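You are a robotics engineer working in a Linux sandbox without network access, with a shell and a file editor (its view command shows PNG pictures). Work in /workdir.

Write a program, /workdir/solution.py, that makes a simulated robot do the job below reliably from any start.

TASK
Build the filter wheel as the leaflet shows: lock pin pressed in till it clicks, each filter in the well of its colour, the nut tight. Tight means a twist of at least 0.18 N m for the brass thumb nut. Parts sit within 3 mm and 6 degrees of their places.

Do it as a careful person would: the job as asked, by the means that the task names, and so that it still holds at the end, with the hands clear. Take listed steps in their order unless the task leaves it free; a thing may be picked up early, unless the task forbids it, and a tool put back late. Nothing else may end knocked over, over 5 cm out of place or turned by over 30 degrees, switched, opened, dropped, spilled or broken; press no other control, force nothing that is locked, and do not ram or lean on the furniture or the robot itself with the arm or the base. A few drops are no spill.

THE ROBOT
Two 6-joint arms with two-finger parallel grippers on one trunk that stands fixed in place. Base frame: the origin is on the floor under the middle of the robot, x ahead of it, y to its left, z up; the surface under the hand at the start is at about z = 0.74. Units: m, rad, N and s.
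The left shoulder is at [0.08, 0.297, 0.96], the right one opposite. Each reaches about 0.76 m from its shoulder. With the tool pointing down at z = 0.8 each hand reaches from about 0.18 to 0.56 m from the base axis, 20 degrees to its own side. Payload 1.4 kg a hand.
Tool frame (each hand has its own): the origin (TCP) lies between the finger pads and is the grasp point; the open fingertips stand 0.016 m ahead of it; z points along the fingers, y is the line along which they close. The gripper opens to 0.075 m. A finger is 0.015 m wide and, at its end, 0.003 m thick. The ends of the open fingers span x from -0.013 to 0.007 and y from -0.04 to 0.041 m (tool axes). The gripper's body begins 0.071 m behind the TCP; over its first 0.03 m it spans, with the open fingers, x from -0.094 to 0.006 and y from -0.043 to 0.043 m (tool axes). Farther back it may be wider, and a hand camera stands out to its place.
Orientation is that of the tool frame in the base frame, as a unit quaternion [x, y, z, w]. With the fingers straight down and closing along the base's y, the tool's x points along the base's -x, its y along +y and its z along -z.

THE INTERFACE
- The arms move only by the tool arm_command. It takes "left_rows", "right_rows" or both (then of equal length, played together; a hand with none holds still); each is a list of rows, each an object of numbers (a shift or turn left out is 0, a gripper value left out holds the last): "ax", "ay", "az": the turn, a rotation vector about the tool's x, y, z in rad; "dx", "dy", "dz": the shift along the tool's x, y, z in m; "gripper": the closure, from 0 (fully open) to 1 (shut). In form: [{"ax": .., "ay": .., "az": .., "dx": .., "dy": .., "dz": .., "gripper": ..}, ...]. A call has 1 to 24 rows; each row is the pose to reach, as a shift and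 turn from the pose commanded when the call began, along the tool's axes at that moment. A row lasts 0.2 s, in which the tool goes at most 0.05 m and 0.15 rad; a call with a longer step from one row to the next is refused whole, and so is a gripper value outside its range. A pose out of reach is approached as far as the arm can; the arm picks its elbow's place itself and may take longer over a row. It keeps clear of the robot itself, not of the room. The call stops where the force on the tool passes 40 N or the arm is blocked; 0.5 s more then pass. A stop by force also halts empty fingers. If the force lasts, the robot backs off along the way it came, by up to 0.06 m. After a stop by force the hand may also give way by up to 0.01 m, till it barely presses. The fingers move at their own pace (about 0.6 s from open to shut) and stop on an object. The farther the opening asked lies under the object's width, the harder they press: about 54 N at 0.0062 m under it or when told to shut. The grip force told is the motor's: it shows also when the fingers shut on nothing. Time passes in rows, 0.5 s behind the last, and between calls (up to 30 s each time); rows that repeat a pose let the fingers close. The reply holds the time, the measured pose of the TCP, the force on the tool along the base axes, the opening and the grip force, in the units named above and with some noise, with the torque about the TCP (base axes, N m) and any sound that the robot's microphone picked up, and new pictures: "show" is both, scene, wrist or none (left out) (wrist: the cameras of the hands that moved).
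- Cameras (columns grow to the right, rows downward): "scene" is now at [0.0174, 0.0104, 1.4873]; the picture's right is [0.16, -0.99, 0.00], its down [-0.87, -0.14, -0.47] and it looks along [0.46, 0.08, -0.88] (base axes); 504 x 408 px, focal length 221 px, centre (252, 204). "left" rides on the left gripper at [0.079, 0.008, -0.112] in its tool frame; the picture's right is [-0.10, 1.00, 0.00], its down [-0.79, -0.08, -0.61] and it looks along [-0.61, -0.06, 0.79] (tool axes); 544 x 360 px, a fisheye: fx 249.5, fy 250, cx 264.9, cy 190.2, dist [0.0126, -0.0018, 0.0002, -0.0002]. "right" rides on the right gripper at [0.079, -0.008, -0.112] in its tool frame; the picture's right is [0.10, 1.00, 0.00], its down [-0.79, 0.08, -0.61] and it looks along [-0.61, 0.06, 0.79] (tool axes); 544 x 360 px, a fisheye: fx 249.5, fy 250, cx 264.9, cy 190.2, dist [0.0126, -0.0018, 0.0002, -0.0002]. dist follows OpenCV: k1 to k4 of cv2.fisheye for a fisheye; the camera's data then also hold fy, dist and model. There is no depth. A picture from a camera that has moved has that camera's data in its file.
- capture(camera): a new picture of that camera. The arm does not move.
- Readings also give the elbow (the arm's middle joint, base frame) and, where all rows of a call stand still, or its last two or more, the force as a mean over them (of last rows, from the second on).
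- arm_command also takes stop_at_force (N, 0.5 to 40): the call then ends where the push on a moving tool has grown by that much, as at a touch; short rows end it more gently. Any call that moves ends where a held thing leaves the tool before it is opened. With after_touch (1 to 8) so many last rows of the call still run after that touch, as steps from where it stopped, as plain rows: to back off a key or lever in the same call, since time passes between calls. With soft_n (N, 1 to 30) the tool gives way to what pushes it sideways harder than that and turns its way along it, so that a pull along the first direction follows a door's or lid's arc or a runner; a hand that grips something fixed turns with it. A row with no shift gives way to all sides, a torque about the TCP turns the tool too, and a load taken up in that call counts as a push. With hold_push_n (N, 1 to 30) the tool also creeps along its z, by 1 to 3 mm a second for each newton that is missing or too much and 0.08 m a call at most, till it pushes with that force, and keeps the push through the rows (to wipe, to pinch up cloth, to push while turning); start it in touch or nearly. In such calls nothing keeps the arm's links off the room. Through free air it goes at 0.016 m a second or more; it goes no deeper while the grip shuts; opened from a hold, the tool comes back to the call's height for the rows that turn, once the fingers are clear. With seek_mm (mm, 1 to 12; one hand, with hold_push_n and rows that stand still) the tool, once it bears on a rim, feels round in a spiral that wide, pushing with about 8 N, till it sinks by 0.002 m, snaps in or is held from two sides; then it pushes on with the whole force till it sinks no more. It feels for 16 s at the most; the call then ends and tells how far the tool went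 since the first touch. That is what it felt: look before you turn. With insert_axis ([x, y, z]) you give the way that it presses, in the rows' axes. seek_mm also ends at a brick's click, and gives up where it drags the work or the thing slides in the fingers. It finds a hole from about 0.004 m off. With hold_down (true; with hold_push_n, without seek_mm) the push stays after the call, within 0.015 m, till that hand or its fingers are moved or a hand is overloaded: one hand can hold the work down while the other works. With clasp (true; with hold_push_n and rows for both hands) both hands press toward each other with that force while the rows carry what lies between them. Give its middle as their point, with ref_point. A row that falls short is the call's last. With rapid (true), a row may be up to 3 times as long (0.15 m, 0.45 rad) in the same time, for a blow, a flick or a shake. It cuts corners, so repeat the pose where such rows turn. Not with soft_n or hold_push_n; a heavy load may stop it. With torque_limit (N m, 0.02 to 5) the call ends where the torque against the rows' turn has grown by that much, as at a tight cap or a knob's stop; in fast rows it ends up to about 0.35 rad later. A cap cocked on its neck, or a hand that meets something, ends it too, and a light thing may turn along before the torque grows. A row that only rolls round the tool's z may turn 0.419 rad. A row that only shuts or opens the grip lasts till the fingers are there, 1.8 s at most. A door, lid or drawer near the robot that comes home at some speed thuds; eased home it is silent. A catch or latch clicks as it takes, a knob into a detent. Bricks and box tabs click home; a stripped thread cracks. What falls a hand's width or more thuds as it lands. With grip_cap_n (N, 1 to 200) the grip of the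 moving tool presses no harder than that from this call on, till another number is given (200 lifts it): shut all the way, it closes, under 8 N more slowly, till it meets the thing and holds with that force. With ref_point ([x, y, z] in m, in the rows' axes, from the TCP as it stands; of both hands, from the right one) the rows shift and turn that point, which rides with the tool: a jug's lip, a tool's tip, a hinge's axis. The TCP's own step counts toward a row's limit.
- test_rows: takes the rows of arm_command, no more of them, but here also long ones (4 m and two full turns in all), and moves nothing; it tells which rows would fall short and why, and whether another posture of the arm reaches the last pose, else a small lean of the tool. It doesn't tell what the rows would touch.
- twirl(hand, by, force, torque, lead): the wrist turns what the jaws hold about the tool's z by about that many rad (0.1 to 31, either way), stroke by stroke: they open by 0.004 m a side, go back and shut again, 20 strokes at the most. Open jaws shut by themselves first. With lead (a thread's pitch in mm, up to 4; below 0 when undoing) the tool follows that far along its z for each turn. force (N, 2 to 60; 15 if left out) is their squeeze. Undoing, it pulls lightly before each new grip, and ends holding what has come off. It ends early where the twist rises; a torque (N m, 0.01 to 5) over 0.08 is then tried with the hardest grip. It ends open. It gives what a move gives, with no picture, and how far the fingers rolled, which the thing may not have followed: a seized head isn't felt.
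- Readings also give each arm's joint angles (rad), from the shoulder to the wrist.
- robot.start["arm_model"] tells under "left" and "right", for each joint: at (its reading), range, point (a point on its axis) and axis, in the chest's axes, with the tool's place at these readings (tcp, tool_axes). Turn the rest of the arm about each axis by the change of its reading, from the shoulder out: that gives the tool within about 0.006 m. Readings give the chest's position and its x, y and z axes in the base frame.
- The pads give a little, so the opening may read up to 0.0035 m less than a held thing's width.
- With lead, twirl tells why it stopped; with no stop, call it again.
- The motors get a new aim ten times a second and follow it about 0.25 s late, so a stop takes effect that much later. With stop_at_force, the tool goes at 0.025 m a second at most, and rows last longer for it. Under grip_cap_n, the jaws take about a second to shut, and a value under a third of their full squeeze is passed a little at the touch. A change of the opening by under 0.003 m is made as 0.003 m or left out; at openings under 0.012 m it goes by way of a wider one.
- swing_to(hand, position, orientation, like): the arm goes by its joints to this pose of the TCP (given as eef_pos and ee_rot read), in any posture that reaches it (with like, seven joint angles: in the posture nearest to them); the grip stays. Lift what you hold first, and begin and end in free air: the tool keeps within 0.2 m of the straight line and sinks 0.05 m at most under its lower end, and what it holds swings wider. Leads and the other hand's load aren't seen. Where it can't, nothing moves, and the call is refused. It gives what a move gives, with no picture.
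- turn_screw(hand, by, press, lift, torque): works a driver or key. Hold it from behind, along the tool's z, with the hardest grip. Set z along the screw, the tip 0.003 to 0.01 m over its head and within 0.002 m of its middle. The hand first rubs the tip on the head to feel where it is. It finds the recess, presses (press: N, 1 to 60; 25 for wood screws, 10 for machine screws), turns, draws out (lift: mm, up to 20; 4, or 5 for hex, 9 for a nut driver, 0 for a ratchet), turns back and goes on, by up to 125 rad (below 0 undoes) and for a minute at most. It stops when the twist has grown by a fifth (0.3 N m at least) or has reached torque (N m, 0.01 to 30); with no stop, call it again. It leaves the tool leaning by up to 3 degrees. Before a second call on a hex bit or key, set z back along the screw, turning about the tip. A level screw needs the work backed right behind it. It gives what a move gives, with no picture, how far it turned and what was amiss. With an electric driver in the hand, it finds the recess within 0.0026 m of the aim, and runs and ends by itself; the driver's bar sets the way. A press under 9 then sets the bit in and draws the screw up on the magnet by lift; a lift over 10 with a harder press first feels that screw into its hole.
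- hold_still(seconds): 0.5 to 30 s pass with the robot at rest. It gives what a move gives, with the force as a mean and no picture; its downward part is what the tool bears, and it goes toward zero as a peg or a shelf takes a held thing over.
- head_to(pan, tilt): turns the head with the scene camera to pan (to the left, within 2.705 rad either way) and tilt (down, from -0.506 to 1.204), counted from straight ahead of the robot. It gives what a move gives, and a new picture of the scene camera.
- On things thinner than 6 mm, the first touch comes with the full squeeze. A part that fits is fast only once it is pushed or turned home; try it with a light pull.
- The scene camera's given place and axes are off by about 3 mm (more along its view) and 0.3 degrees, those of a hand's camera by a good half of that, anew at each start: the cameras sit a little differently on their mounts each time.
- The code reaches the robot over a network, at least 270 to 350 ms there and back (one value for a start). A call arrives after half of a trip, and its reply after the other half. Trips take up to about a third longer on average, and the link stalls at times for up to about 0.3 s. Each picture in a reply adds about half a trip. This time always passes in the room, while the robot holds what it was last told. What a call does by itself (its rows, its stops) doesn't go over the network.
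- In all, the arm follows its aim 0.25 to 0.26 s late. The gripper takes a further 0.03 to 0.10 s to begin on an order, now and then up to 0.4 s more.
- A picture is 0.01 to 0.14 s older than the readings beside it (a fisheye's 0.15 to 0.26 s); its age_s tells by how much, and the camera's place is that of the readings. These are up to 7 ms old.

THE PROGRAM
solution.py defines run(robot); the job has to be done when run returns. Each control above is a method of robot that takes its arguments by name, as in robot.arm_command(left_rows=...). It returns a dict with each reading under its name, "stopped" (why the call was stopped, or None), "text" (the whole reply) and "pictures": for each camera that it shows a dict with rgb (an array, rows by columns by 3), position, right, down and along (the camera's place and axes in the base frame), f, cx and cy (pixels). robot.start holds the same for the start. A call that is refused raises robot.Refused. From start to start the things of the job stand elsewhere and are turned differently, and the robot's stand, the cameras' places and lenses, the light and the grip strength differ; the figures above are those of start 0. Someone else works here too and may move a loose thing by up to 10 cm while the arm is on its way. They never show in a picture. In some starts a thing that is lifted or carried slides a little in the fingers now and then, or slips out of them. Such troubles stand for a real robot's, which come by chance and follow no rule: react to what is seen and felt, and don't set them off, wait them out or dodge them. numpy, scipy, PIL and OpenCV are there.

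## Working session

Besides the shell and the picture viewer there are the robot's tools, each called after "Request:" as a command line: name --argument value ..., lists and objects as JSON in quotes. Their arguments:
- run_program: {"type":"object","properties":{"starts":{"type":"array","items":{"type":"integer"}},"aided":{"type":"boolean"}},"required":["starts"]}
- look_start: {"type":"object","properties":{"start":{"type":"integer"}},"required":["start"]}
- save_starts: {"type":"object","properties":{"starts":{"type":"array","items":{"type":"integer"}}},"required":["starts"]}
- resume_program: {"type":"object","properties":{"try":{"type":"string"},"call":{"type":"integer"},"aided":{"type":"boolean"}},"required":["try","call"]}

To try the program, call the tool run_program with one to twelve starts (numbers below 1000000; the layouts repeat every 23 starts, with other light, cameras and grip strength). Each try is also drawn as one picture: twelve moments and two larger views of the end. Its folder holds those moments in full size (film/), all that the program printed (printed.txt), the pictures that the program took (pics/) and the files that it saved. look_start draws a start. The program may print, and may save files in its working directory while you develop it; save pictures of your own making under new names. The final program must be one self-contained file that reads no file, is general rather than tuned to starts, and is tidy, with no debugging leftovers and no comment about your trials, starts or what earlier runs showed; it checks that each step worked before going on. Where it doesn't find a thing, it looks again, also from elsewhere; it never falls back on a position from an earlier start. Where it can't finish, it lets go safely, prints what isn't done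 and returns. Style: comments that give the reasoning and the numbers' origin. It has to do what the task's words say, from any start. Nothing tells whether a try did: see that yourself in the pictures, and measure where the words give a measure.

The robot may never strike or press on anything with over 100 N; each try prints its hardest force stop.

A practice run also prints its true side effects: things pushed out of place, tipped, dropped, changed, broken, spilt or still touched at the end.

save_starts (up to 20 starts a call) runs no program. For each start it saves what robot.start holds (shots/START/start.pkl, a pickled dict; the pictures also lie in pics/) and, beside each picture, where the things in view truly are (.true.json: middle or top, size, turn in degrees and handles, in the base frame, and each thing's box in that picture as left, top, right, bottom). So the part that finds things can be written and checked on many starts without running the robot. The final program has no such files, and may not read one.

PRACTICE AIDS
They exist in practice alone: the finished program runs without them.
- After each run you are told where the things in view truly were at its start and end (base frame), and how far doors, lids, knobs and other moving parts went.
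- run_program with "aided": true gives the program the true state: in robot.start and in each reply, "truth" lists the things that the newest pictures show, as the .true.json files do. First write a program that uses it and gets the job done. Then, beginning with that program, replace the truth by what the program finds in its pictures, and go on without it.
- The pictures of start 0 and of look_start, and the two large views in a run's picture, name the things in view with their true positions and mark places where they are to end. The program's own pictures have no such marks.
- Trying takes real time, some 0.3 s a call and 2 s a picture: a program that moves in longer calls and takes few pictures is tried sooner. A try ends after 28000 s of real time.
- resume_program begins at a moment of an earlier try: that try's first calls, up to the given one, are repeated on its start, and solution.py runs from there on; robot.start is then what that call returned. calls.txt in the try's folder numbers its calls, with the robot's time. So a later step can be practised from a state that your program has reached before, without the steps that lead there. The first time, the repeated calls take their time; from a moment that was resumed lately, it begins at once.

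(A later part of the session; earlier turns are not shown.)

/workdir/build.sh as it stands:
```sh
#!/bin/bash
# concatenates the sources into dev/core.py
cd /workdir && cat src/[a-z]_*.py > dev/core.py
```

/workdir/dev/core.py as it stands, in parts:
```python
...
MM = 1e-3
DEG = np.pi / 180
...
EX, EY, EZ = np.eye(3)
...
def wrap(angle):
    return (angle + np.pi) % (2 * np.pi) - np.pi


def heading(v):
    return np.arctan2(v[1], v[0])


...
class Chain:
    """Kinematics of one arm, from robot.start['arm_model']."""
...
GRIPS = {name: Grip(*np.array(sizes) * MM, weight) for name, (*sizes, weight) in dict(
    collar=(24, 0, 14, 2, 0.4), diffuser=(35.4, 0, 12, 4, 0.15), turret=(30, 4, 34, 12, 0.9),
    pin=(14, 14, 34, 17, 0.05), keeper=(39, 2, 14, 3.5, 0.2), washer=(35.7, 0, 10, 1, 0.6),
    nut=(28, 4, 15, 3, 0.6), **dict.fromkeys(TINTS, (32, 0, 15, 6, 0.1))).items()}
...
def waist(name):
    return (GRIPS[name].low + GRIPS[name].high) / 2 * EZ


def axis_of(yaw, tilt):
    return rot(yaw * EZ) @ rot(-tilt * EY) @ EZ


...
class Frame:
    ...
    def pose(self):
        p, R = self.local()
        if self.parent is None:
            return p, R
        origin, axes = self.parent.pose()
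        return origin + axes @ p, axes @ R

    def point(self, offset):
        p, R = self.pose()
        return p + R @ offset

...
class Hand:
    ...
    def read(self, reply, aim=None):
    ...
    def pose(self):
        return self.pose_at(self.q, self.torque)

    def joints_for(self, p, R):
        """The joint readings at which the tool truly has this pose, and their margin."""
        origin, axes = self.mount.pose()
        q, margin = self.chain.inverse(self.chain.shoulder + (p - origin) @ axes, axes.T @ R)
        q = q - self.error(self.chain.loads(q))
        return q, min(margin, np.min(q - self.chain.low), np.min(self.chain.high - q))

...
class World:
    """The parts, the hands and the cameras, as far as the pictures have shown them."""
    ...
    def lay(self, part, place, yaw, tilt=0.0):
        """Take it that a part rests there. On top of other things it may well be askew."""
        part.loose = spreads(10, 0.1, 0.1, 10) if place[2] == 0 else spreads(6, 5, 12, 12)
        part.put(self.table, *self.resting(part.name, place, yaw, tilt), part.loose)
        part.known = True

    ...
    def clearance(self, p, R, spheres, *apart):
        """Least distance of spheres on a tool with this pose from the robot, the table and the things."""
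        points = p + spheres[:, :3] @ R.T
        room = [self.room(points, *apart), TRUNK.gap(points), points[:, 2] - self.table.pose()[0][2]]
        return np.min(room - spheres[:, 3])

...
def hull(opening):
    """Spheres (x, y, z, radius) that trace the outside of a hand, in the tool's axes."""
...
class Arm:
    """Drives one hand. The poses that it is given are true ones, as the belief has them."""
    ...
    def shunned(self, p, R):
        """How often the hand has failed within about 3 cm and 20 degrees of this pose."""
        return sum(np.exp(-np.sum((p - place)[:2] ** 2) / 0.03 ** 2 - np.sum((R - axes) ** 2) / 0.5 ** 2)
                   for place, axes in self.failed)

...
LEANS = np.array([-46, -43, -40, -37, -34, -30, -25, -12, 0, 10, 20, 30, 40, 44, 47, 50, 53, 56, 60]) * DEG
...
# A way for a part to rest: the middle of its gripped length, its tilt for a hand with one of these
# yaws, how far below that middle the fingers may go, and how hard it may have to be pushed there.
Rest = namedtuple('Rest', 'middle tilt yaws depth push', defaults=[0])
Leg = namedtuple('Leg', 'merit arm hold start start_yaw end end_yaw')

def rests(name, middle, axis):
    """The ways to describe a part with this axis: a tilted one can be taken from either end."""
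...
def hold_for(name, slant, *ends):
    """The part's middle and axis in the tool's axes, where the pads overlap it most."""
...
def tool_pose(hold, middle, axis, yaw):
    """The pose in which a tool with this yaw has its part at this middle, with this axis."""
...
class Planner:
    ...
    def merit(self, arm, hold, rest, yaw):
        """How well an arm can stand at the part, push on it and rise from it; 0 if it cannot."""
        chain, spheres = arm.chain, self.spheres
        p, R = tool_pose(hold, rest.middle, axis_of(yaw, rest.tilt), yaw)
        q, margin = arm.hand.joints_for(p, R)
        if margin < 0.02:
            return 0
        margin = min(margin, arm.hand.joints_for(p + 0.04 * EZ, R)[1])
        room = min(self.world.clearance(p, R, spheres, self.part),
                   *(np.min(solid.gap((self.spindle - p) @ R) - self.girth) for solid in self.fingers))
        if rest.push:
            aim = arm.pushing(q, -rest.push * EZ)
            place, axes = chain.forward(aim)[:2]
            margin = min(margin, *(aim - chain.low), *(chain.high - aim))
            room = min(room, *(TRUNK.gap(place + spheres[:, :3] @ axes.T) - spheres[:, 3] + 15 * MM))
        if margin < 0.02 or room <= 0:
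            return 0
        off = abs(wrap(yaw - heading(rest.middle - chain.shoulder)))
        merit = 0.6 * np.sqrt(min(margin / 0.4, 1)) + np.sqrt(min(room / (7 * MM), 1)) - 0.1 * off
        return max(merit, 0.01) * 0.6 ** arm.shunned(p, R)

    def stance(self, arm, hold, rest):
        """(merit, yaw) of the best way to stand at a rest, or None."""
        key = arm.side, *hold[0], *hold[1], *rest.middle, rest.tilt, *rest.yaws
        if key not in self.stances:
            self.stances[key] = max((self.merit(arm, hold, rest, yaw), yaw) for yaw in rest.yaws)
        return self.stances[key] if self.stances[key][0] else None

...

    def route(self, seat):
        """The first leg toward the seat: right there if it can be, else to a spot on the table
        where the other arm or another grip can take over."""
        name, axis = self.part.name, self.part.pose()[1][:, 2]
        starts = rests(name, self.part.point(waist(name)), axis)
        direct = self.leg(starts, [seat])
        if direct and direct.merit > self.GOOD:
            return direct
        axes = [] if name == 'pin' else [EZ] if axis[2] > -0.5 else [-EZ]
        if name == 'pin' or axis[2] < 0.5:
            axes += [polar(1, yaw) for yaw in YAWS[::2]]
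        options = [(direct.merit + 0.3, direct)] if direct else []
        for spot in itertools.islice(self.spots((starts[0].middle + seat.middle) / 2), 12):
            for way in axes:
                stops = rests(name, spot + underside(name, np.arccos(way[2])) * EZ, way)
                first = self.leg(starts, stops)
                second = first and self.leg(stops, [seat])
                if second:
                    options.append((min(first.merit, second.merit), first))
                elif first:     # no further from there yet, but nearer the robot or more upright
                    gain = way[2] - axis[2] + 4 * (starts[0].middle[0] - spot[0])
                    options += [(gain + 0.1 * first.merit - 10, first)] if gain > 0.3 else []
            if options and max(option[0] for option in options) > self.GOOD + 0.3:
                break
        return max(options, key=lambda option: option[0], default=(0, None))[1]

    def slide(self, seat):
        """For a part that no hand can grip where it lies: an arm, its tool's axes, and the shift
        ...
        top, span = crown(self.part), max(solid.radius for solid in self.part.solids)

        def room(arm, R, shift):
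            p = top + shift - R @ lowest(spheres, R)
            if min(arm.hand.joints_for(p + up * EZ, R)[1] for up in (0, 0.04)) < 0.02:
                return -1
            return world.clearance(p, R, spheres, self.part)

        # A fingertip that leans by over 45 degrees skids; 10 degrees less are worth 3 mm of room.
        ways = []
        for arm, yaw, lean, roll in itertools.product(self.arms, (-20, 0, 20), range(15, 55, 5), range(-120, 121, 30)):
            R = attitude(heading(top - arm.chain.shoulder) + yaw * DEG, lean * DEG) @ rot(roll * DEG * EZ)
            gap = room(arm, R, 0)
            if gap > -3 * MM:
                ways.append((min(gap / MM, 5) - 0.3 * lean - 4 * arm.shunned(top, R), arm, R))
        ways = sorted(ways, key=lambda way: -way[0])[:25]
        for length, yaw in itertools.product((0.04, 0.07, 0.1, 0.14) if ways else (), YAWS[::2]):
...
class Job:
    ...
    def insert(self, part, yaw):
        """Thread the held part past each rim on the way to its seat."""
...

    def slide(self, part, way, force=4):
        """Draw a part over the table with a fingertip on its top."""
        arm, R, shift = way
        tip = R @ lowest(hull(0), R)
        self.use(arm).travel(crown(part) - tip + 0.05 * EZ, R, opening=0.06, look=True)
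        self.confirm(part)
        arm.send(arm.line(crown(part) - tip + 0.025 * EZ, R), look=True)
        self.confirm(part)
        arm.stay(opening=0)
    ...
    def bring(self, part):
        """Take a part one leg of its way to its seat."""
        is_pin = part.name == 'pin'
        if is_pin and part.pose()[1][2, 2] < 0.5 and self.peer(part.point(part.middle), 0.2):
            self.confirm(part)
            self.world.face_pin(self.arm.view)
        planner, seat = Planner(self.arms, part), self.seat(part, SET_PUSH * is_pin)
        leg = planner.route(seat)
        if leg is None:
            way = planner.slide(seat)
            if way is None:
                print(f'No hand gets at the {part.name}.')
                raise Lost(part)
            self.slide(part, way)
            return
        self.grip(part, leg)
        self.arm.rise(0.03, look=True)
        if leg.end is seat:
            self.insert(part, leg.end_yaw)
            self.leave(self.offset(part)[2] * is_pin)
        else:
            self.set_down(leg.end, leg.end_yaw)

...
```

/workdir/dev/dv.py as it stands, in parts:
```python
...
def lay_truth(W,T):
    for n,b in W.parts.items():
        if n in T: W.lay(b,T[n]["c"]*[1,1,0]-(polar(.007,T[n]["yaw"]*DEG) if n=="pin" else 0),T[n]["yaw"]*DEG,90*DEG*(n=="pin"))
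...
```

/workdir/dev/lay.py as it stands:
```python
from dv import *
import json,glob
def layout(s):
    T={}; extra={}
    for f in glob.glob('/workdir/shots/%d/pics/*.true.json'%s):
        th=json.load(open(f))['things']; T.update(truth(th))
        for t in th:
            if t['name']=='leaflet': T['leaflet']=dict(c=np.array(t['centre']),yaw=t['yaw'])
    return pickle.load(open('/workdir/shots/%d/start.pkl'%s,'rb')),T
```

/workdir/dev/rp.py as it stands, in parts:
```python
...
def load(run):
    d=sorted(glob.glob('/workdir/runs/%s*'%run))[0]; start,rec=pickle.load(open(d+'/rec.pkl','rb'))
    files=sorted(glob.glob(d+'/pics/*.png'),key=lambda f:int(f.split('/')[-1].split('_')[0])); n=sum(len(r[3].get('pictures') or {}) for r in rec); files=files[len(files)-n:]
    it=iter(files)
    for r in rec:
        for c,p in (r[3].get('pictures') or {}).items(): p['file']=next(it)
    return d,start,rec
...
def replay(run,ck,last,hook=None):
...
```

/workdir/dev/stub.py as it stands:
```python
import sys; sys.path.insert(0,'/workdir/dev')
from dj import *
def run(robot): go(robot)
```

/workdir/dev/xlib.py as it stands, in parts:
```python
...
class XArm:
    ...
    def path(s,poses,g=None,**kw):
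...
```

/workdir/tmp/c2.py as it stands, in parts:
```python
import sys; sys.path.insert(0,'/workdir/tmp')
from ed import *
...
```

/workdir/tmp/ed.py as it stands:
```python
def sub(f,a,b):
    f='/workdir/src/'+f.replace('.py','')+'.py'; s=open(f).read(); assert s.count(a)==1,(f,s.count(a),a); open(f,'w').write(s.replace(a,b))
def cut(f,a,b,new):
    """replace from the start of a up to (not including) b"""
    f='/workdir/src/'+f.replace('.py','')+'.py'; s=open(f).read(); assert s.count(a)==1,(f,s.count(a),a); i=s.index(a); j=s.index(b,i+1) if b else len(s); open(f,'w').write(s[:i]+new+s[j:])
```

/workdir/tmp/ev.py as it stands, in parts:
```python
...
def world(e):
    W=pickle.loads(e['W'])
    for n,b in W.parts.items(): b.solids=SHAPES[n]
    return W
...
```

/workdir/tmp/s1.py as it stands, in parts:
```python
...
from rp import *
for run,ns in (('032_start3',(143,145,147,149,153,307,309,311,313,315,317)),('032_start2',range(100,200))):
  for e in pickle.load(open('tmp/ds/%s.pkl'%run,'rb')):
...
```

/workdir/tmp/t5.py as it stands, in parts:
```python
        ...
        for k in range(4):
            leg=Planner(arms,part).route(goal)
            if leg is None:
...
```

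```bash
cd /workdir; for s in 14 5 9; do grep -E '^(RES|SKIP|T |>>)|STOP' runs/034_start$s/log.txt | cut -c1-200; done
```

```text
RES green 50 90 4 asked [-20.   0.   0.] moved [-2.  0.  0.] err [ 7.7  1.1 -0. ] agr 0.95359665 [ 0.61 -0.34  0.75]
RES green 50 90 8 asked [20.  0.  0.] moved [1. 0. 0.] err [7.9 1.8 0.4] agr 0.88948363 [ 0.6  -0.34  0.75]
RES green 50 0 4 asked [-20.   0.   0.] moved [0. 0. 0.] err [3.2 1.7 0. ] agr 0.9379184 [ 0.61 -0.34  0.75]
RES green 50 0 8 asked [20.  0.  0.] moved [-2.  0.  0.] err [4.8 1.8 0.1] agr 0.8553562 [ 0.61 -0.34  0.75]
T the green is not where it was
RES green 45 -90 4 asked [-20.   0.   0.] moved [95. 23.  0.] err [-94.1 -23.2   0.3] agr 0.03276435 [ 0.6  -0.34  0.75]
RES green 45 30 4 asked [20.  0.  0.] moved [15. -1.  0.] err [3.8 2.9 0.1] agr 0.8794439 [ 0.7  -0.32  0.75]
RES green 45 30 8 asked [-20.   0.   0.] moved [ 5. -3.  0.] err [3.3 2.1 0. ] agr 0.8862893 [ 0.71 -0.32  0.75]
RES green 40 90 4 asked [20.  0.  0.] moved [16. -1.  0.] err [ 5.4  2.5 -0. ] agr 0.94596833 [ 0.72 -0.32  0.75]
SKIP 40 0
  #83  right=8 t 252.6 F [-0.7, -0.3, 0.7] open 0.0 39.7 STOP stopped in row 8 (right hand): the arm was blocked (hand on something outside); the commanded pose is now the measured one stops so far: 1
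T stopped in row 8 (right hand): the arm was blocked (hand on something outside); the commanded pose is now the measured one
RES green 55 90 8 asked [-20.   0.   0.] moved [0. 0. 0.] err [ 4.3  1.2 -0.1] agr 0.93229795 [ 0.73 -0.32  0.75]
SKIP 30 0
SKIP 30 90
RES washer 50 90 4 asked [-20.   0.   0.] moved [-3.  0.  0.] err [ 0.4  1.9 -0.1] agr 0.70045507 [ 0.63 -0.24  0.74]
RES washer 50 90 8 asked [20.  0.  0.] moved [14.  1.  0.] err [-0.   1.7 -0.7] agr 0.72684646 [ 0.62 -0.24  0.74]
RES washer 50 0 4 asked [-20.   0.   0.] moved [-24.  -1.   0.] err [ 2.   0.1 -0.7] agr 0.761173 [ 0.64 -0.24  0.74]
RES washer 50 0 8 asked [20.  0.  0.] moved [12.  1.  0.] err [ 1.1  0.5 -0.7] agr 0.7254541 [ 0.61 -0.24  0.74]
RES washer 45 -90 4 asked [-20.   0.   0.] moved [-17.  -2.   0.] err [ 1.1  1.2 -0.8] agr 0.84628904 [ 0.62 -0.24  0.74]
RES washer 45 30 4 asked [20.  0.  0.] moved [12.  1.  0.] err [ 1.8  0.4 -1.1] agr 0.7434924 [ 0.61 -0.24  0.74]
RES washer 45 30 8 asked [-20.   0.   0.] moved [-23.   1.   0.] err [ 1.   0.2 -1.5] agr 0.71707577 [ 0.62 -0.24  0.74]
RES washer 40 90 4 asked [20.  0.  0.] moved [17.  1.  0.] err [ 2.4  0.1 -1.6] agr 0.76344 [ 0.6  -0.24  0.74]
RES washer 40 0 4 asked [-20.   0.   0.] moved [-19.  -1.   0.] err [ 3.1  0.4 -1.6] agr 0.7200241 [ 0.61 -0.23  0.74]
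RES washer 55 90 8 asked [20.  0.  0.] moved [18.  2.  0.] err [ 2.7  0.6 -1.6] agr 0.83598965 [ 0.59 -0.24  0.74]
RES washer 30 0 4 asked [-20.   0.   0.] moved [-19.  -3.   0.] err [ 2.5  1.1 -1.6] agr 0.80393165 [ 0.61 -0.23  0.74]
RES washer 30 90 2 asked [20.  0.  0.] moved [15.  1.  0.] err [ 2.9  0.  -1.8] agr 0.84836876 [ 0.59 -0.24  0.74]
SKIP 50 90
SKIP 50 90
T the pin is not where it was
RES pin 50 0 4 asked [-20.   0.   0.] moved [ 28. -71.   0.] err [-57.8  65.5  -0.9] agr 0.13095164 [0.3  0.58 0.75]
RES pin 50 0 8 asked [20.  0.  0.] moved [ 3. -9.  0.] err [-3.7  5.8 -0.7] agr 0.6092084 [0.33 0.51 0.75]
SKIP 45 -90
RES pin 45 30 4 asked [-20.   0.   0.] moved [-7. 12.  0.] err [-3.  7. -1.] agr 0.58503395 [0.33 0.5  0.75]
T the pin is not where it was
RES pin 45 30 8 asked [20.  0.  0.] moved [ 12. -21.   0.] err [-2.7  7.  -0.9] agr 0.5782659 [0.32 0.52 0.75]
RES pin 40 90 4 asked [-20.   0.   0.] moved [-3.  1.  0.] err [-2.2  6.2 -0.8] agr 0.86857605 [0.33 0.49 0.75]
RES pin 40 0 4 asked [20.  0.  0.] moved [ 12. -11.   0.] err [-11.5  11.   -0.8] agr None [0.33 0.5  0.75]
SKIP 55 90
RES pin 30 0 4 asked [-20.   0.   0.] moved [ 4. 42.  0.] err [-32.5 -52.2  -0.9] agr None [0.34 0.48 0.75]
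RES pin 30 90 2 asked [20.  0.  0.] moved [  0. -11.   0.] err [-1.5  6.1 -0.9] agr 0.8182087 [0.35 0.53 0.75]
```

```bash
cd /workdir && head -42 runs/034_start14/log.txt | cut -c1-140; cat > tmp/sl2.py <<'E'
import sys,pickle,numpy as np
from scipy.spatial.transform import Rotation
np.set_printoptions(precision=1,suppress=True,linewidth=160)
st,rec=pickle.load(open(f'/workdir/runs/{sys.argv[1]}/rec.pkl','rb'))
for n,name,kw,r in rec:
    if int(sys.argv[2])<=n<=int(sys.argv[3]):
        s='left' if 'left_rows' in kw else 'right'
        t=[x for x in r.get('truth') or [] if x['name'].startswith(sys.argv[4])]
        print(n,np.array(r[s+'_eef_pos'])*1e3,r[s+'_opening'],r[s+'_ft_force'],np.array(t[0]['centre'])*1e3 if t else '',t and t[0]['tilt'])
E
python tmp/sl2.py 034_start14 4 42 green
```

```text
  #1  left=16 t 3.9 F [-0.2, -0.8, -0.6] open 0.0751 0.1  
  #2  right=16 t 8.0 F [-0.2, 0.8, -0.8] open 0.0751 0.0  
  #3 head_to pan=0.15 tilt=1.0 t 9.4 F [-1.4, 1.1, -1.2] open 0.0751 0.1  
  #4  right=23 t 23.6 F [0.7, -0.5, 1.1] open 0.0598 0.1  
  #5  right=8 t 26.1 F [1.0, -0.1, 0.7] open 0.0598 0.1  
  #6  right=8 t 28.8 F [-1.0, -0.2, 1.8] open 0.0598 0.1  
  #7  right=4 t 31.2 F [-0.9, -0.4, 0.0] open 0.0 41.3  
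  #8  right=24 t 37.0 F [0.9, -0.3, 4.3] open 0.0 40.6  
  #9  right=1 t 38.0 F [0.1, 0.7, 4.0] open 0.0 41.1  
  #10  right=7 t 40.7 F [0.8, 0.8, 3.1] open 0.0 40.5  
  #11  right=9 t 43.4 F [0.3, 0.1, -1.3] open 0.0 40.8  
  #12  right=6 t 45.8 F [0.5, -0.4, 0.1] open 0.0602 0.0  
RES green 50 90 4 asked [-20.   0.   0.] moved [-2.  0.  0.] err [ 7.7  1.1 -0. ] agr 0.95359665 [ 0.61 -0.34  0.75]
  #13  right=6 t 48.6 F [-1.8, -0.4, -1.2] open 0.0602 0.0  
  #14  right=4 t 50.3 F [-0.9, 1.0, 0.3] open 0.0602 0.1  
  #15  right=8 t 52.7 F [0.5, 0.4, 0.8] open 0.0602 0.0  
  #16  right=7 t 55.3 F [-1.0, -0.1, 0.4] open 0.0602 0.0  
  #17  right=4 t 57.6 F [-0.7, 0.6, 0.8] open 0.0 41.9  
  #18  right=24 t 63.3 F [-2.4, 0.1, 7.2] open 0.0 41.4  
  #19  right=5 t 65.2 F [-0.3, 0.2, 7.3] open 0.0 41.8  
  #20  right=7 t 67.7 F [-0.6, 0.4, 7.2] open 0.0 41.0  
  #21  right=11 t 70.7 F [3.4, -0.1, -1.4] open 0.0 41.3  
  #22  right=6 t 73.2 F [0.1, -0.1, 0.4] open 0.0605 0.1  
RES green 50 90 8 asked [20.  0.  0.] moved [1. 0. 0.] err [7.9 1.8 0.4] agr 0.88948363 [ 0.6  -0.34  0.75]
  #23  right=6 t 76.0 F [0.0, -0.2, -0.5] open 0.0605 0.1  
  #24  right=22 t 81.3 F [1.0, 0.5, -0.3] open 0.0605 0.1  
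  #25  right=6 t 83.4 F [0.4, 0.5, 0.3] open 0.0605 0.1  
  #26  right=7 t 86.1 F [0.1, -1.1, 0.2] open 0.0605 0.0  
  #27  right=4 t 88.5 F [-0.3, 0.1, 0.1] open 0.0 42.0  
  #28  right=24 t 94.1 F [0.3, -0.3, 3.2] open 0.0 41.0  
  #29  right=7 t 96.8 F [-1.2, 0.5, 4.3] open 0.0 41.7  
  #30  right=7 t 99.0 F [-0.9, 0.1, -0.4] open 0.0 41.4  
  #31  right=6 t 101.5 F [-0.2, 0.0, -0.1] open 0.0595 0.2  
RES green 50 0 4 asked [-20.   0.   0.] moved [0. 0. 0.] err [3.2 1.7 0. ] agr 0.9379184 [ 0.61 -0.34  0.75]
  #32  right=6 t 104.7 F [-1.8, 0.3, -0.5] open 0.0595 0.1  
  #33  right=5 t 106.5 F [-1.4, -0.2, 0.0] open 0.0595 0.1  
  #34  right=6 t 108.6 F [-0.7, 0.3, -0.5] open 0.0595 0.0  
  #35  right=7 t 111.2 F [-0.3, -0.4, 0.5] open 0.0595 0.0  
  #36  right=4 t 113.6 F [-1.2, -0.5, 0.0] open 0.0 42.2  
  #37  right=24 t 119.3 F [-0.2, 0.2, 6.9] open 0.0 41.3  
  #38  right=5 t 121.2 F [1.5, 0.5, 7.7] open 0.0 41.4  
  #39  right=7 t 124.0 F [1.4, 0.3, 6.1] open 0.0 41.0  
4 [ 607.2 -346.7  871.5] 0.0598 [0.7, -0.5, 1.1] [ 607. -340.  748.] 0
5 [ 608.  -346.5  827.3] 0.0598 [1.0, -0.1, 0.7] [ 607. -340.  748.] 0
6 [ 601.4 -345.1  790.4] 0.0598 [-1.0, -0.2, 1.8] [ 607. -340.  748.] 0
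7 [ 601.5 -343.7  789.7] 0.0 [-0.9, -0.4, 0.0] [ 607. -340.  748.] 0
8 [ 600.8 -343.3  761.8] 0.0 [0.9, -0.3, 4.3] [ 607. -340.  748.] 0
9 [ 600.8 -343.3  761.8] 0.0 [0.1, 0.7, 4.0] [ 607. -340.  748.] 0
10 [ 581.7 -342.1  761.4] 0.0 [0.8, 0.8, 3.1] [ 605. -340.  748.] 2
11 [ 582.8 -341.8  799.3] 0.0 [0.3, 0.1, -1.3] [ 605. -340.  748.] 0
12 [ 582.6 -341.6  799.8] 0.0602 [0.5, -0.4, 0.1] [ 605. -340.  748.] 0
13 [ 581.7 -339.8  847.1] 0.0602 [-1.8, -0.4, -1.2] [ 605. -340.  748.] 0
14 [ 591.1 -344.   852.7] 0.0602 [-0.9, 1.0, 0.3] [ 605. -340.  748.] 0
15 [ 593.6 -344.7  817.9] 0.0602 [0.5, 0.4, 0.8] [ 605. -340.  748.] 0
16 [ 597.  -344.4  790.1] 0.0602 [-1.0, -0.1, 0.4] [ 605. -340.  748.] 0
17 [ 597.8 -344.9  790.9] 0.0 [-0.7, 0.6, 0.8] [ 605. -340.  748.] 0
18 [ 596.4 -343.   760.6] 0.0 [-2.4, 0.1, 7.2] [ 605. -340.  748.] 0
19 [ 595.5 -343.5  760.1] 0.0 [-0.3, 0.2, 7.3] [ 605. -340.  748.] 0
20 [ 613.5 -343.9  760.3] 0.0 [-0.6, 0.4, 7.2] [ 609. -340.  752.] 19
21 [ 616.7 -343.5  800.4] 0.0 [3.4, -0.1, -1.4] [ 606. -340.  748.] 0
22 [ 615.5 -343.8  800.5] 0.0605 [0.1, -0.1, 0.4] [ 606. -340.  748.] 0
23 [ 615.1 -343.3  847.7] 0.0605 [0.0, -0.2, -0.5] [ 606. -340.  748.] 0
24 [ 596.  -339.9  837.3] 0.0605 [1.0, 0.5, -0.3] [ 606. -340.  748.] 0
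25 [ 596.9 -339.7  822.8] 0.0605 [0.4, 0.5, 0.3] [ 606. -340.  748.] 0
26 [ 602.  -336.7  797. ] 0.0605 [0.1, -1.1, 0.2] [ 606. -340.  748.] 0
27 [ 601.7 -336.6  795.8] 0.0 [-0.3, 0.1, 0.1] [ 606. -340.  748.] 0
28 [ 598.3 -334.9  768. ] 0.0 [0.3, -0.3, 3.2] [ 606. -340.  748.] 0
29 [ 565.8 -335.2  752.7] 0.0 [-1.2, 0.5, 4.3] [ 606. -340.  748.] 0
30 [ 564.9 -334.4  788.3] 0.0 [-0.9, 0.1, -0.4] [ 606. -340.  748.] 0
31 [ 565.6 -334.4  789.5] 0.0595 [-0.2, 0.0, -0.1] [ 606. -340.  748.] 0
32 [ 564.1 -334.2  829.2] 0.0595 [-1.8, 0.3, -0.5] [ 606. -340.  748.] 0
33 [ 596.5 -338.1  835.3] 0.0595 [-1.4, -0.2, 0.0] [ 606. -340.  748.] 0
34 [ 598.5 -339.   822. ] 0.0595 [-0.7, 0.3, -0.5] [ 606. -340.  748.] 0
35 [ 601.3 -337.9  795.5] 0.0595 [-0.3, -0.4, 0.5] [ 606. -340.  748.] 0
36 [ 601.3 -337.9  795.1] 0.0 [-1.2, -0.5, 0.0] [ 606. -340.  748.] 0
37 [ 602.5 -334.6  766.9] 0.0 [-0.2, 0.2, 6.9] [ 606. -340.  748.] 0
38 [ 600.7 -336.2  766.3] 0.0 [1.5, 0.5, 7.7] [ 606. -340.  748.] 0
39 [ 619.8 -336.2  765.7] 0.0 [1.4, 0.3, 6.1] [ 609. -340.  752.] 18
40 [ 618.4 -336.4  801.5] 0.0 [0.5, 0.2, -0.8] [ 604. -340.  748.] 0
41 [ 618.9 -336.3  802.4] 0.0598 [-0.5, 0.4, -0.4] [ 604. -340.  748.] 0
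42 [ 617.5 -336.4  828.6] 0.0598 [-1.1, -0.4, -0.5] [ 604. -340.  748.] 0
```

```bash
cd /workdir && cat > tmp/t8.py <<'E'
import sys; sys.path.insert(0,'/workdir/dev')
from lay import *
for s in range(23):
    st,T=layout(s); sh=Chain(st,'left').shoulder
    if 'pin' in T:
        c=T['pin']['c']; print(s,'pin',c[:2],'dist %.3f'%np.linalg.norm((c-sh)[:2]),'axis vs radial %.0f'%(wrap(T['pin']['yaw']*DEG-heading(c-sh))/DEG),'holder %.0f'%(np.linalg.norm((c-T['holder']['c'])[:2])*1e3) if 'holder' in T else '', 'nearest',min((round(np.linalg.norm((c-v['c'])[:2])*1e3),n) for n,v in T.items() if n!='pin'))
E
python tmp/t8.py; ls shots/8/pics
```

```text
0 pin [0.33 0.2 ] dist 0.289 axis vs radial -66 holder 276 nearest (51, 'collar')
1 pin [0.29 0.43] dist 0.264 axis vs radial 3 holder 99 nearest (71, 'collar')
2 pin [0.34 0.27] dist 0.281 axis vs radial -153 holder 212 nearest (73, 'diffuser')
3 pin [0.38 0.16] dist 0.354 axis vs radial -97  nearest (142, 'collar')
4 pin [0.4  0.45] dist 0.373 axis vs radial -19 holder 75 nearest (75, 'holder')
5 pin [0.36 0.48] dist 0.354 axis vs radial 132 holder 57 nearest (57, 'holder')
6 pin [0.41 0.32] dist 0.349 axis vs radial 132 holder 102 nearest (102, 'holder')
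7 pin [0.3 0.4] dist 0.260 axis vs radial -143 holder 144 nearest (64, 'collar')
8 pin [0.36 0.43] dist 0.328 axis vs radial -153 holder 40 nearest (40, 'holder')
9 pin [0.3  0.58] dist 0.370 axis vs radial 152 holder 113 nearest (108, 'collar')
10 pin [0.55 0.43] dist 0.509 axis vs radial -69 holder 138 nearest (137, 'turret')
11 pin [0.31 0.3 ] dist 0.253 axis vs radial 42 holder 66 nearest (66, 'holder')
12 pin [0.39 0.23] dist 0.336 axis vs radial 77 holder 244 nearest (136, 'diffuser')
13 pin [0.35 0.61] dist 0.431 axis vs radial 65 holder 92 nearest (92, 'holder')
14 pin [0.45 0.43] dist 0.408 axis vs radial -149 holder 111 nearest (76, 'collar')
15 pin [0.42 0.23] dist 0.370 axis vs radial -135 holder 90 nearest (90, 'holder')
16 pin [0.45 0.55] dist 0.464 axis vs radial 78 holder 129 nearest (63, 'collar')
17 pin [0.41 0.28] dist 0.351 axis vs radial -151 holder 202 nearest (89, 'collar')
18 pin [0.5  0.33] dist 0.438 axis vs radial 3 holder 227 nearest (123, 'turret')
19 pin [0.36 0.42] dist 0.327 axis vs radial -33 holder 58 nearest (58, 'holder')
20 pin [0.55 0.27] dist 0.495 axis vs radial -22 holder 276 nearest (132, 'orange')
21 pin [0.4  0.39] dist 0.350 axis vs radial 151 holder 89 nearest (89, 'collar')
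22 pin [0.26 0.35] dist 0.204 axis vs radial -166  nearest (63, 'diffuser')
000_left.json
000_left.png
000_left.true.json
000_right.json
000_right.png
000_right.true.json
000_scene.json
000_scene.png
000_scene.true.json
```

View /workdir/shots/8/pics/000_scene.png

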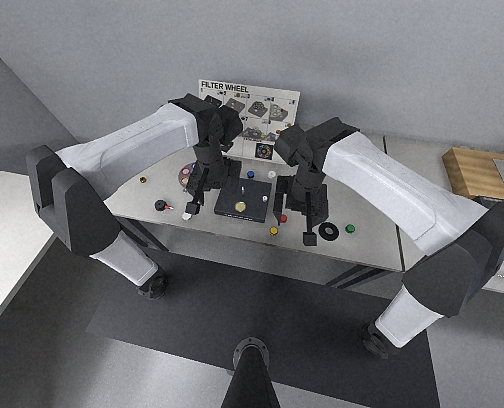

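```bash
cd /workdir && cat > tmp/t9.py <<'E'
import sys; sys.path.insert(0,'/workdir/dev')
from lay import *
import core
for s,n in ((8,'pin'),(14,'blue'),(14,'orange'),(3,'washer')):
    st,T=layout(s); W=World(st); arms=[Arm(None,W,k) for k in('left','right')]
    lay_truth(W,{k:v for k,v in T.items() if k!='leaflet'})
    edge=min(v['c'][0] for v in T.values())-.01; W.lay(W.parts["floor"],np.array([edge,0,0]),0)
    part=W.parts[n]
    if n=='pin': print('holder in pin axes',(W.parts['holder'].pose()[0]-part.point(waist(n)))@part.pose()[1]*1e3)
    for play in (5,3.5,2):
        sp=hull(GRIPS[n].width+2*play*MM); best=[]
        for arm in arms:
          for r in rests(n,part.point(waist(n)),part.pose()[1][:,2]):
            for lean in LEANS:
                hold=hold_for(n,lean-r.tilt,r,r)
                for yaw in r.yaws:
                    p,R=tool_pose(hold,r.middle,axis_of(yaw,r.tilt),yaw); m=min(arm.hand.joints_for(p+u*EZ,R)[1] for u in (0,.04))
                    if m>.02: best.append((round(W.clearance(p,R,sp,part)*1e3,1),arm.side,round(lean/DEG),round(r.tilt/DEG),round(float(m),2)))
        print(s,n,play,[tuple(map(str,b)) for b in sorted(best)[::-1][:4]])
E
OMP_NUM_THREADS=1 python tmp/t9.py
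```

```text
holder in pin axes [ -7.   -24.18  24.93]
8 pin 5 [('-0.9', 'left', '44', '-90', '0.13'), ('-1.4', 'left', '30', '-90', '0.33'), ('-1.5', 'left', '40', '-90', '0.19'), ('-2.6', 'left', '50', '-90', '0.06')]
8 pin 3.5 [('-0.2', 'left', '44', '-90', '0.13'), ('-0.7', 'left', '40', '-90', '0.19'), ('-1.1', 'left', '30', '-90', '0.33'), ('-1.8', 'left', '50', '-90', '0.06')]
8 pin 2 [('0.6', 'left', '44', '-90', '0.13'), ('0.1', 'left', '40', '-90', '0.19'), ('-0.3', 'left', '30', '-90', '0.33'), ('-0.9', 'left', '50', '-90', '0.06')]
14 blue 5 [('-5.7', 'left', '53', '0', '0.06'), ('-10.1', 'left', '56', '0', '0.15'), ('-17.5', 'right', '60', '0', '0.1'), ('-17.5', 'left', '60', '0', '0.26')]
14 blue 3.5 [('-5.7', 'left', '53', '0', '0.06'), ('-10.1', 'left', '56', '0', '0.15'), ('-17.5', 'right', '60', '0', '0.1'), ('-17.5', 'left', '60', '0', '0.26')]
14 blue 2 [('-5.7', 'left', '53', '0', '0.06'), ('-10.1', 'left', '56', '0', '0.15'), ('-17.5', 'right', '60', '0', '0.1'), ('-17.5', 'left', '60', '0', '0.26')]
14 orange 5 [('-1.0', 'right', '40', '0', '0.2'), ('-1.1', 'right', '40', '0', '0.11'), ('-2.8', 'right', '44', '0', '0.36'), ('-2.9', 'right', '44', '0', '0.12')]
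14 orange 3.5 [('-0.0', 'right', '40', '0', '0.2'), ('-0.9', 'right', '40', '0', '0.11'), ('-1.6', 'right', '44', '0', '0.12'), ('-1.9', 'right', '44', '0', '0.36')]
14 orange 2 [('0.9', 'right', '40', '0', '0.2'), ('0.3', 'right', '40', '0', '0.11'), ('-0.3', 'right', '44', '0', '0.12'), ('-0.9', 'right', '47', '0', '0.21')]
3 washer 5 [('-22.0', 'right', '60', '0', '0.11'), ('-22.0', 'right', '60', '0', '0.09'), ('-22.0', 'right', '60', '0', '0.07')]
3 washer 3.5 [('-22.0', 'right', '60', '0', '0.11'), ('-22.0', 'right', '60', '0', '0.09'), ('-22.0', 'right', '60', '0', '0.07')]
3 washer 2 [('-22.0', 'right', '60', '0', '0.11'), ('-22.0', 'right', '60', '0', '0.09'), ('-22.0', 'right', '60', '0', '0.07')]
```

```bash
cd /workdir && cat > tmp/c3.py <<'E'
import sys; sys.path.insert(0,'/workdir/tmp')
from ed import *
sub('e_plan','''# yaws, how far below that middle the fingers may go, and how hard it may have to be pushed there.
Rest = namedtuple('Rest', 'middle tilt yaws depth push', defaults=[0])
''','''# yaws, how far below that middle the fingers may go, how hard it may have to be pushed there, and
# by how much an open finger may brush a neighbour.
Rest = namedtuple('Rest', 'middle tilt yaws depth push brush', defaults=[0, 0])
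''')
sub('e_plan','''        room = min(self.world.clearance(p, R, spheres, self.part),
''','''        failures = arm.shunned(p, R)
        room = min(self.world.clearance(p, R, spheres, self.part) + rest.brush * (1 - failures / 2),
''')
sub('e_plan',"0.6 ** arm.shunned(p, R)","0.6 ** failures")
sub('e_plan',"*rest.middle, rest.tilt, *rest.yaws\n","*rest.middle, rest.tilt, rest.brush, *rest.yaws\n")
sub('e_plan',"    def route(self, seat):","    def route(self, seat, brush=0.0):")
sub('e_plan',"        starts = rests(name, self.part.point(waist(name)), axis)\n","        starts = [rest._replace(brush=brush) for rest in rests(name, self.part.point(waist(name)), axis)]\n")
sub('f_job',"        leg = planner.route(seat)\n","        leg = planner.route(seat) or planner.route(seat, brush=2.5 * MM)\n")
sub('f_job',"def slide(self, part, way, force=4):","def slide(self, part, way, force=6):")
sub('e_plan',"# A fingertip that leans by over 45 degrees skids; 10 degrees less are worth 3 mm of room.","# Beyond about 45 degrees of lean the pad no longer touches, and the finger skids on glass.")
E
python tmp/c3.py; ./build.sh; sed -i 's/leg=Planner(arms,part).route(goal)$/leg=Planner(arms,part).route(goal) or Planner(arms,part).route(goal,.0025)/; s/txt+=.\[slide\].;/txt+="[slide %.0f]"%(np.arccos(-sl[1][2,2])\/DEG);/' tmp/t5.py; OMP_NUM_THREADS=1 python tmp/t5.py 8 14 3; cp dev/stub.py solution.py
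```

```text
8 25s c:l20 d:l0 t:l0~l0:240 p:l30(1.4)>r-30/60(1.4)+l0 p:l40 b:l30 g:r50 y:l0 o:r30 r:l0 k:l40 w:r50 n:r40~l0:240
14 26s c:l30 d:l20 t:l30~r30:130 p:l0>r50/-40+r0 p:l20 b:NONE[slide 40]l50(1.4) g:r40 y:r30 o:r40(1.3) r:r20 k:r30 w:r30 n:r30~r30:110
3 23s c:l20 d:l0 t:l20~l30:150 p:l-37/53(1.4)+r30 p:r40 b:r50>l20 g:r44 y:l30 o:r30 r:r30 k:l30 w:NONE[slide 45]r50(1.4) n:r50~l30:130
```

```bash
cd /workdir && python - <<'E'
import ast,builtins,sys
src=open('/workdir/dev/core.py').read(); t=ast.parse(src)
names={n.id for n in ast.walk(t) if isinstance(n,ast.Name) and isinstance(n.ctx,ast.Load)}
defs={n.id for n in ast.walk(t) if isinstance(n,ast.Name) and isinstance(n.ctx,ast.Store)}|{n.name for n in ast.walk(t) if isinstance(n,(ast.FunctionDef,ast.ClassDef))}|{a.arg for n in ast.walk(t) if isinstance(n,ast.arguments) for a in n.args+n.kwonlyargs+[x for x in (n.vararg,n.kwarg) if x]}|{(a.asname or a.name) for n in ast.walk(t) if isinstance(n,(ast.Import,ast.ImportFrom)) for a in n.names}|{n.name for n in ast.walk(t) if isinstance(n,ast.ExceptHandler)}
print('undefined',names-defs-set(dir(builtins)))
attrs={n.attr for n in ast.walk(t) if isinstance(n,ast.Attribute)}|names
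print('unused',[n.name for n in ast.walk(t) if isinstance(n,ast.FunctionDef) and n.name not in attrs])
E
timeout 500 python - <<'E' 2>&1 | tail -5
import sys; sys.path.insert(0,'/workdir/dev')
from rp import *
replay('032_start2',0,400)
print(dj.R.n)
E
tail -5 tmp/rp/log.txt | cut -c1-200
```

```text
undefined set()
unused []
diverged at 96
95
  held #93 lean -0 open 12.4 agr 0.71 err [-1.3  1.7 -0.5] tilt 1 true 1
  #94  left=23 t 335.6 F [-0.4, 0.6, 0.4] open 0.0124 51.6  
  push 19 False #94 bel [ 0.1 -0.2  3.9] t1 true [0.5 0.5 4.5] t0 agr 0.72 lamp 0.90
  #95  left=23 t 341.4 F [-1.0, 1.3, 0.8] open 0.0124 52.1  heard: snap
  push 24 True #95 bel [ 0.1 -0.1 -0.9] t1 true [ 0.5  0.5 -0.5] t0 agr 0.68 lamp 0.90
```

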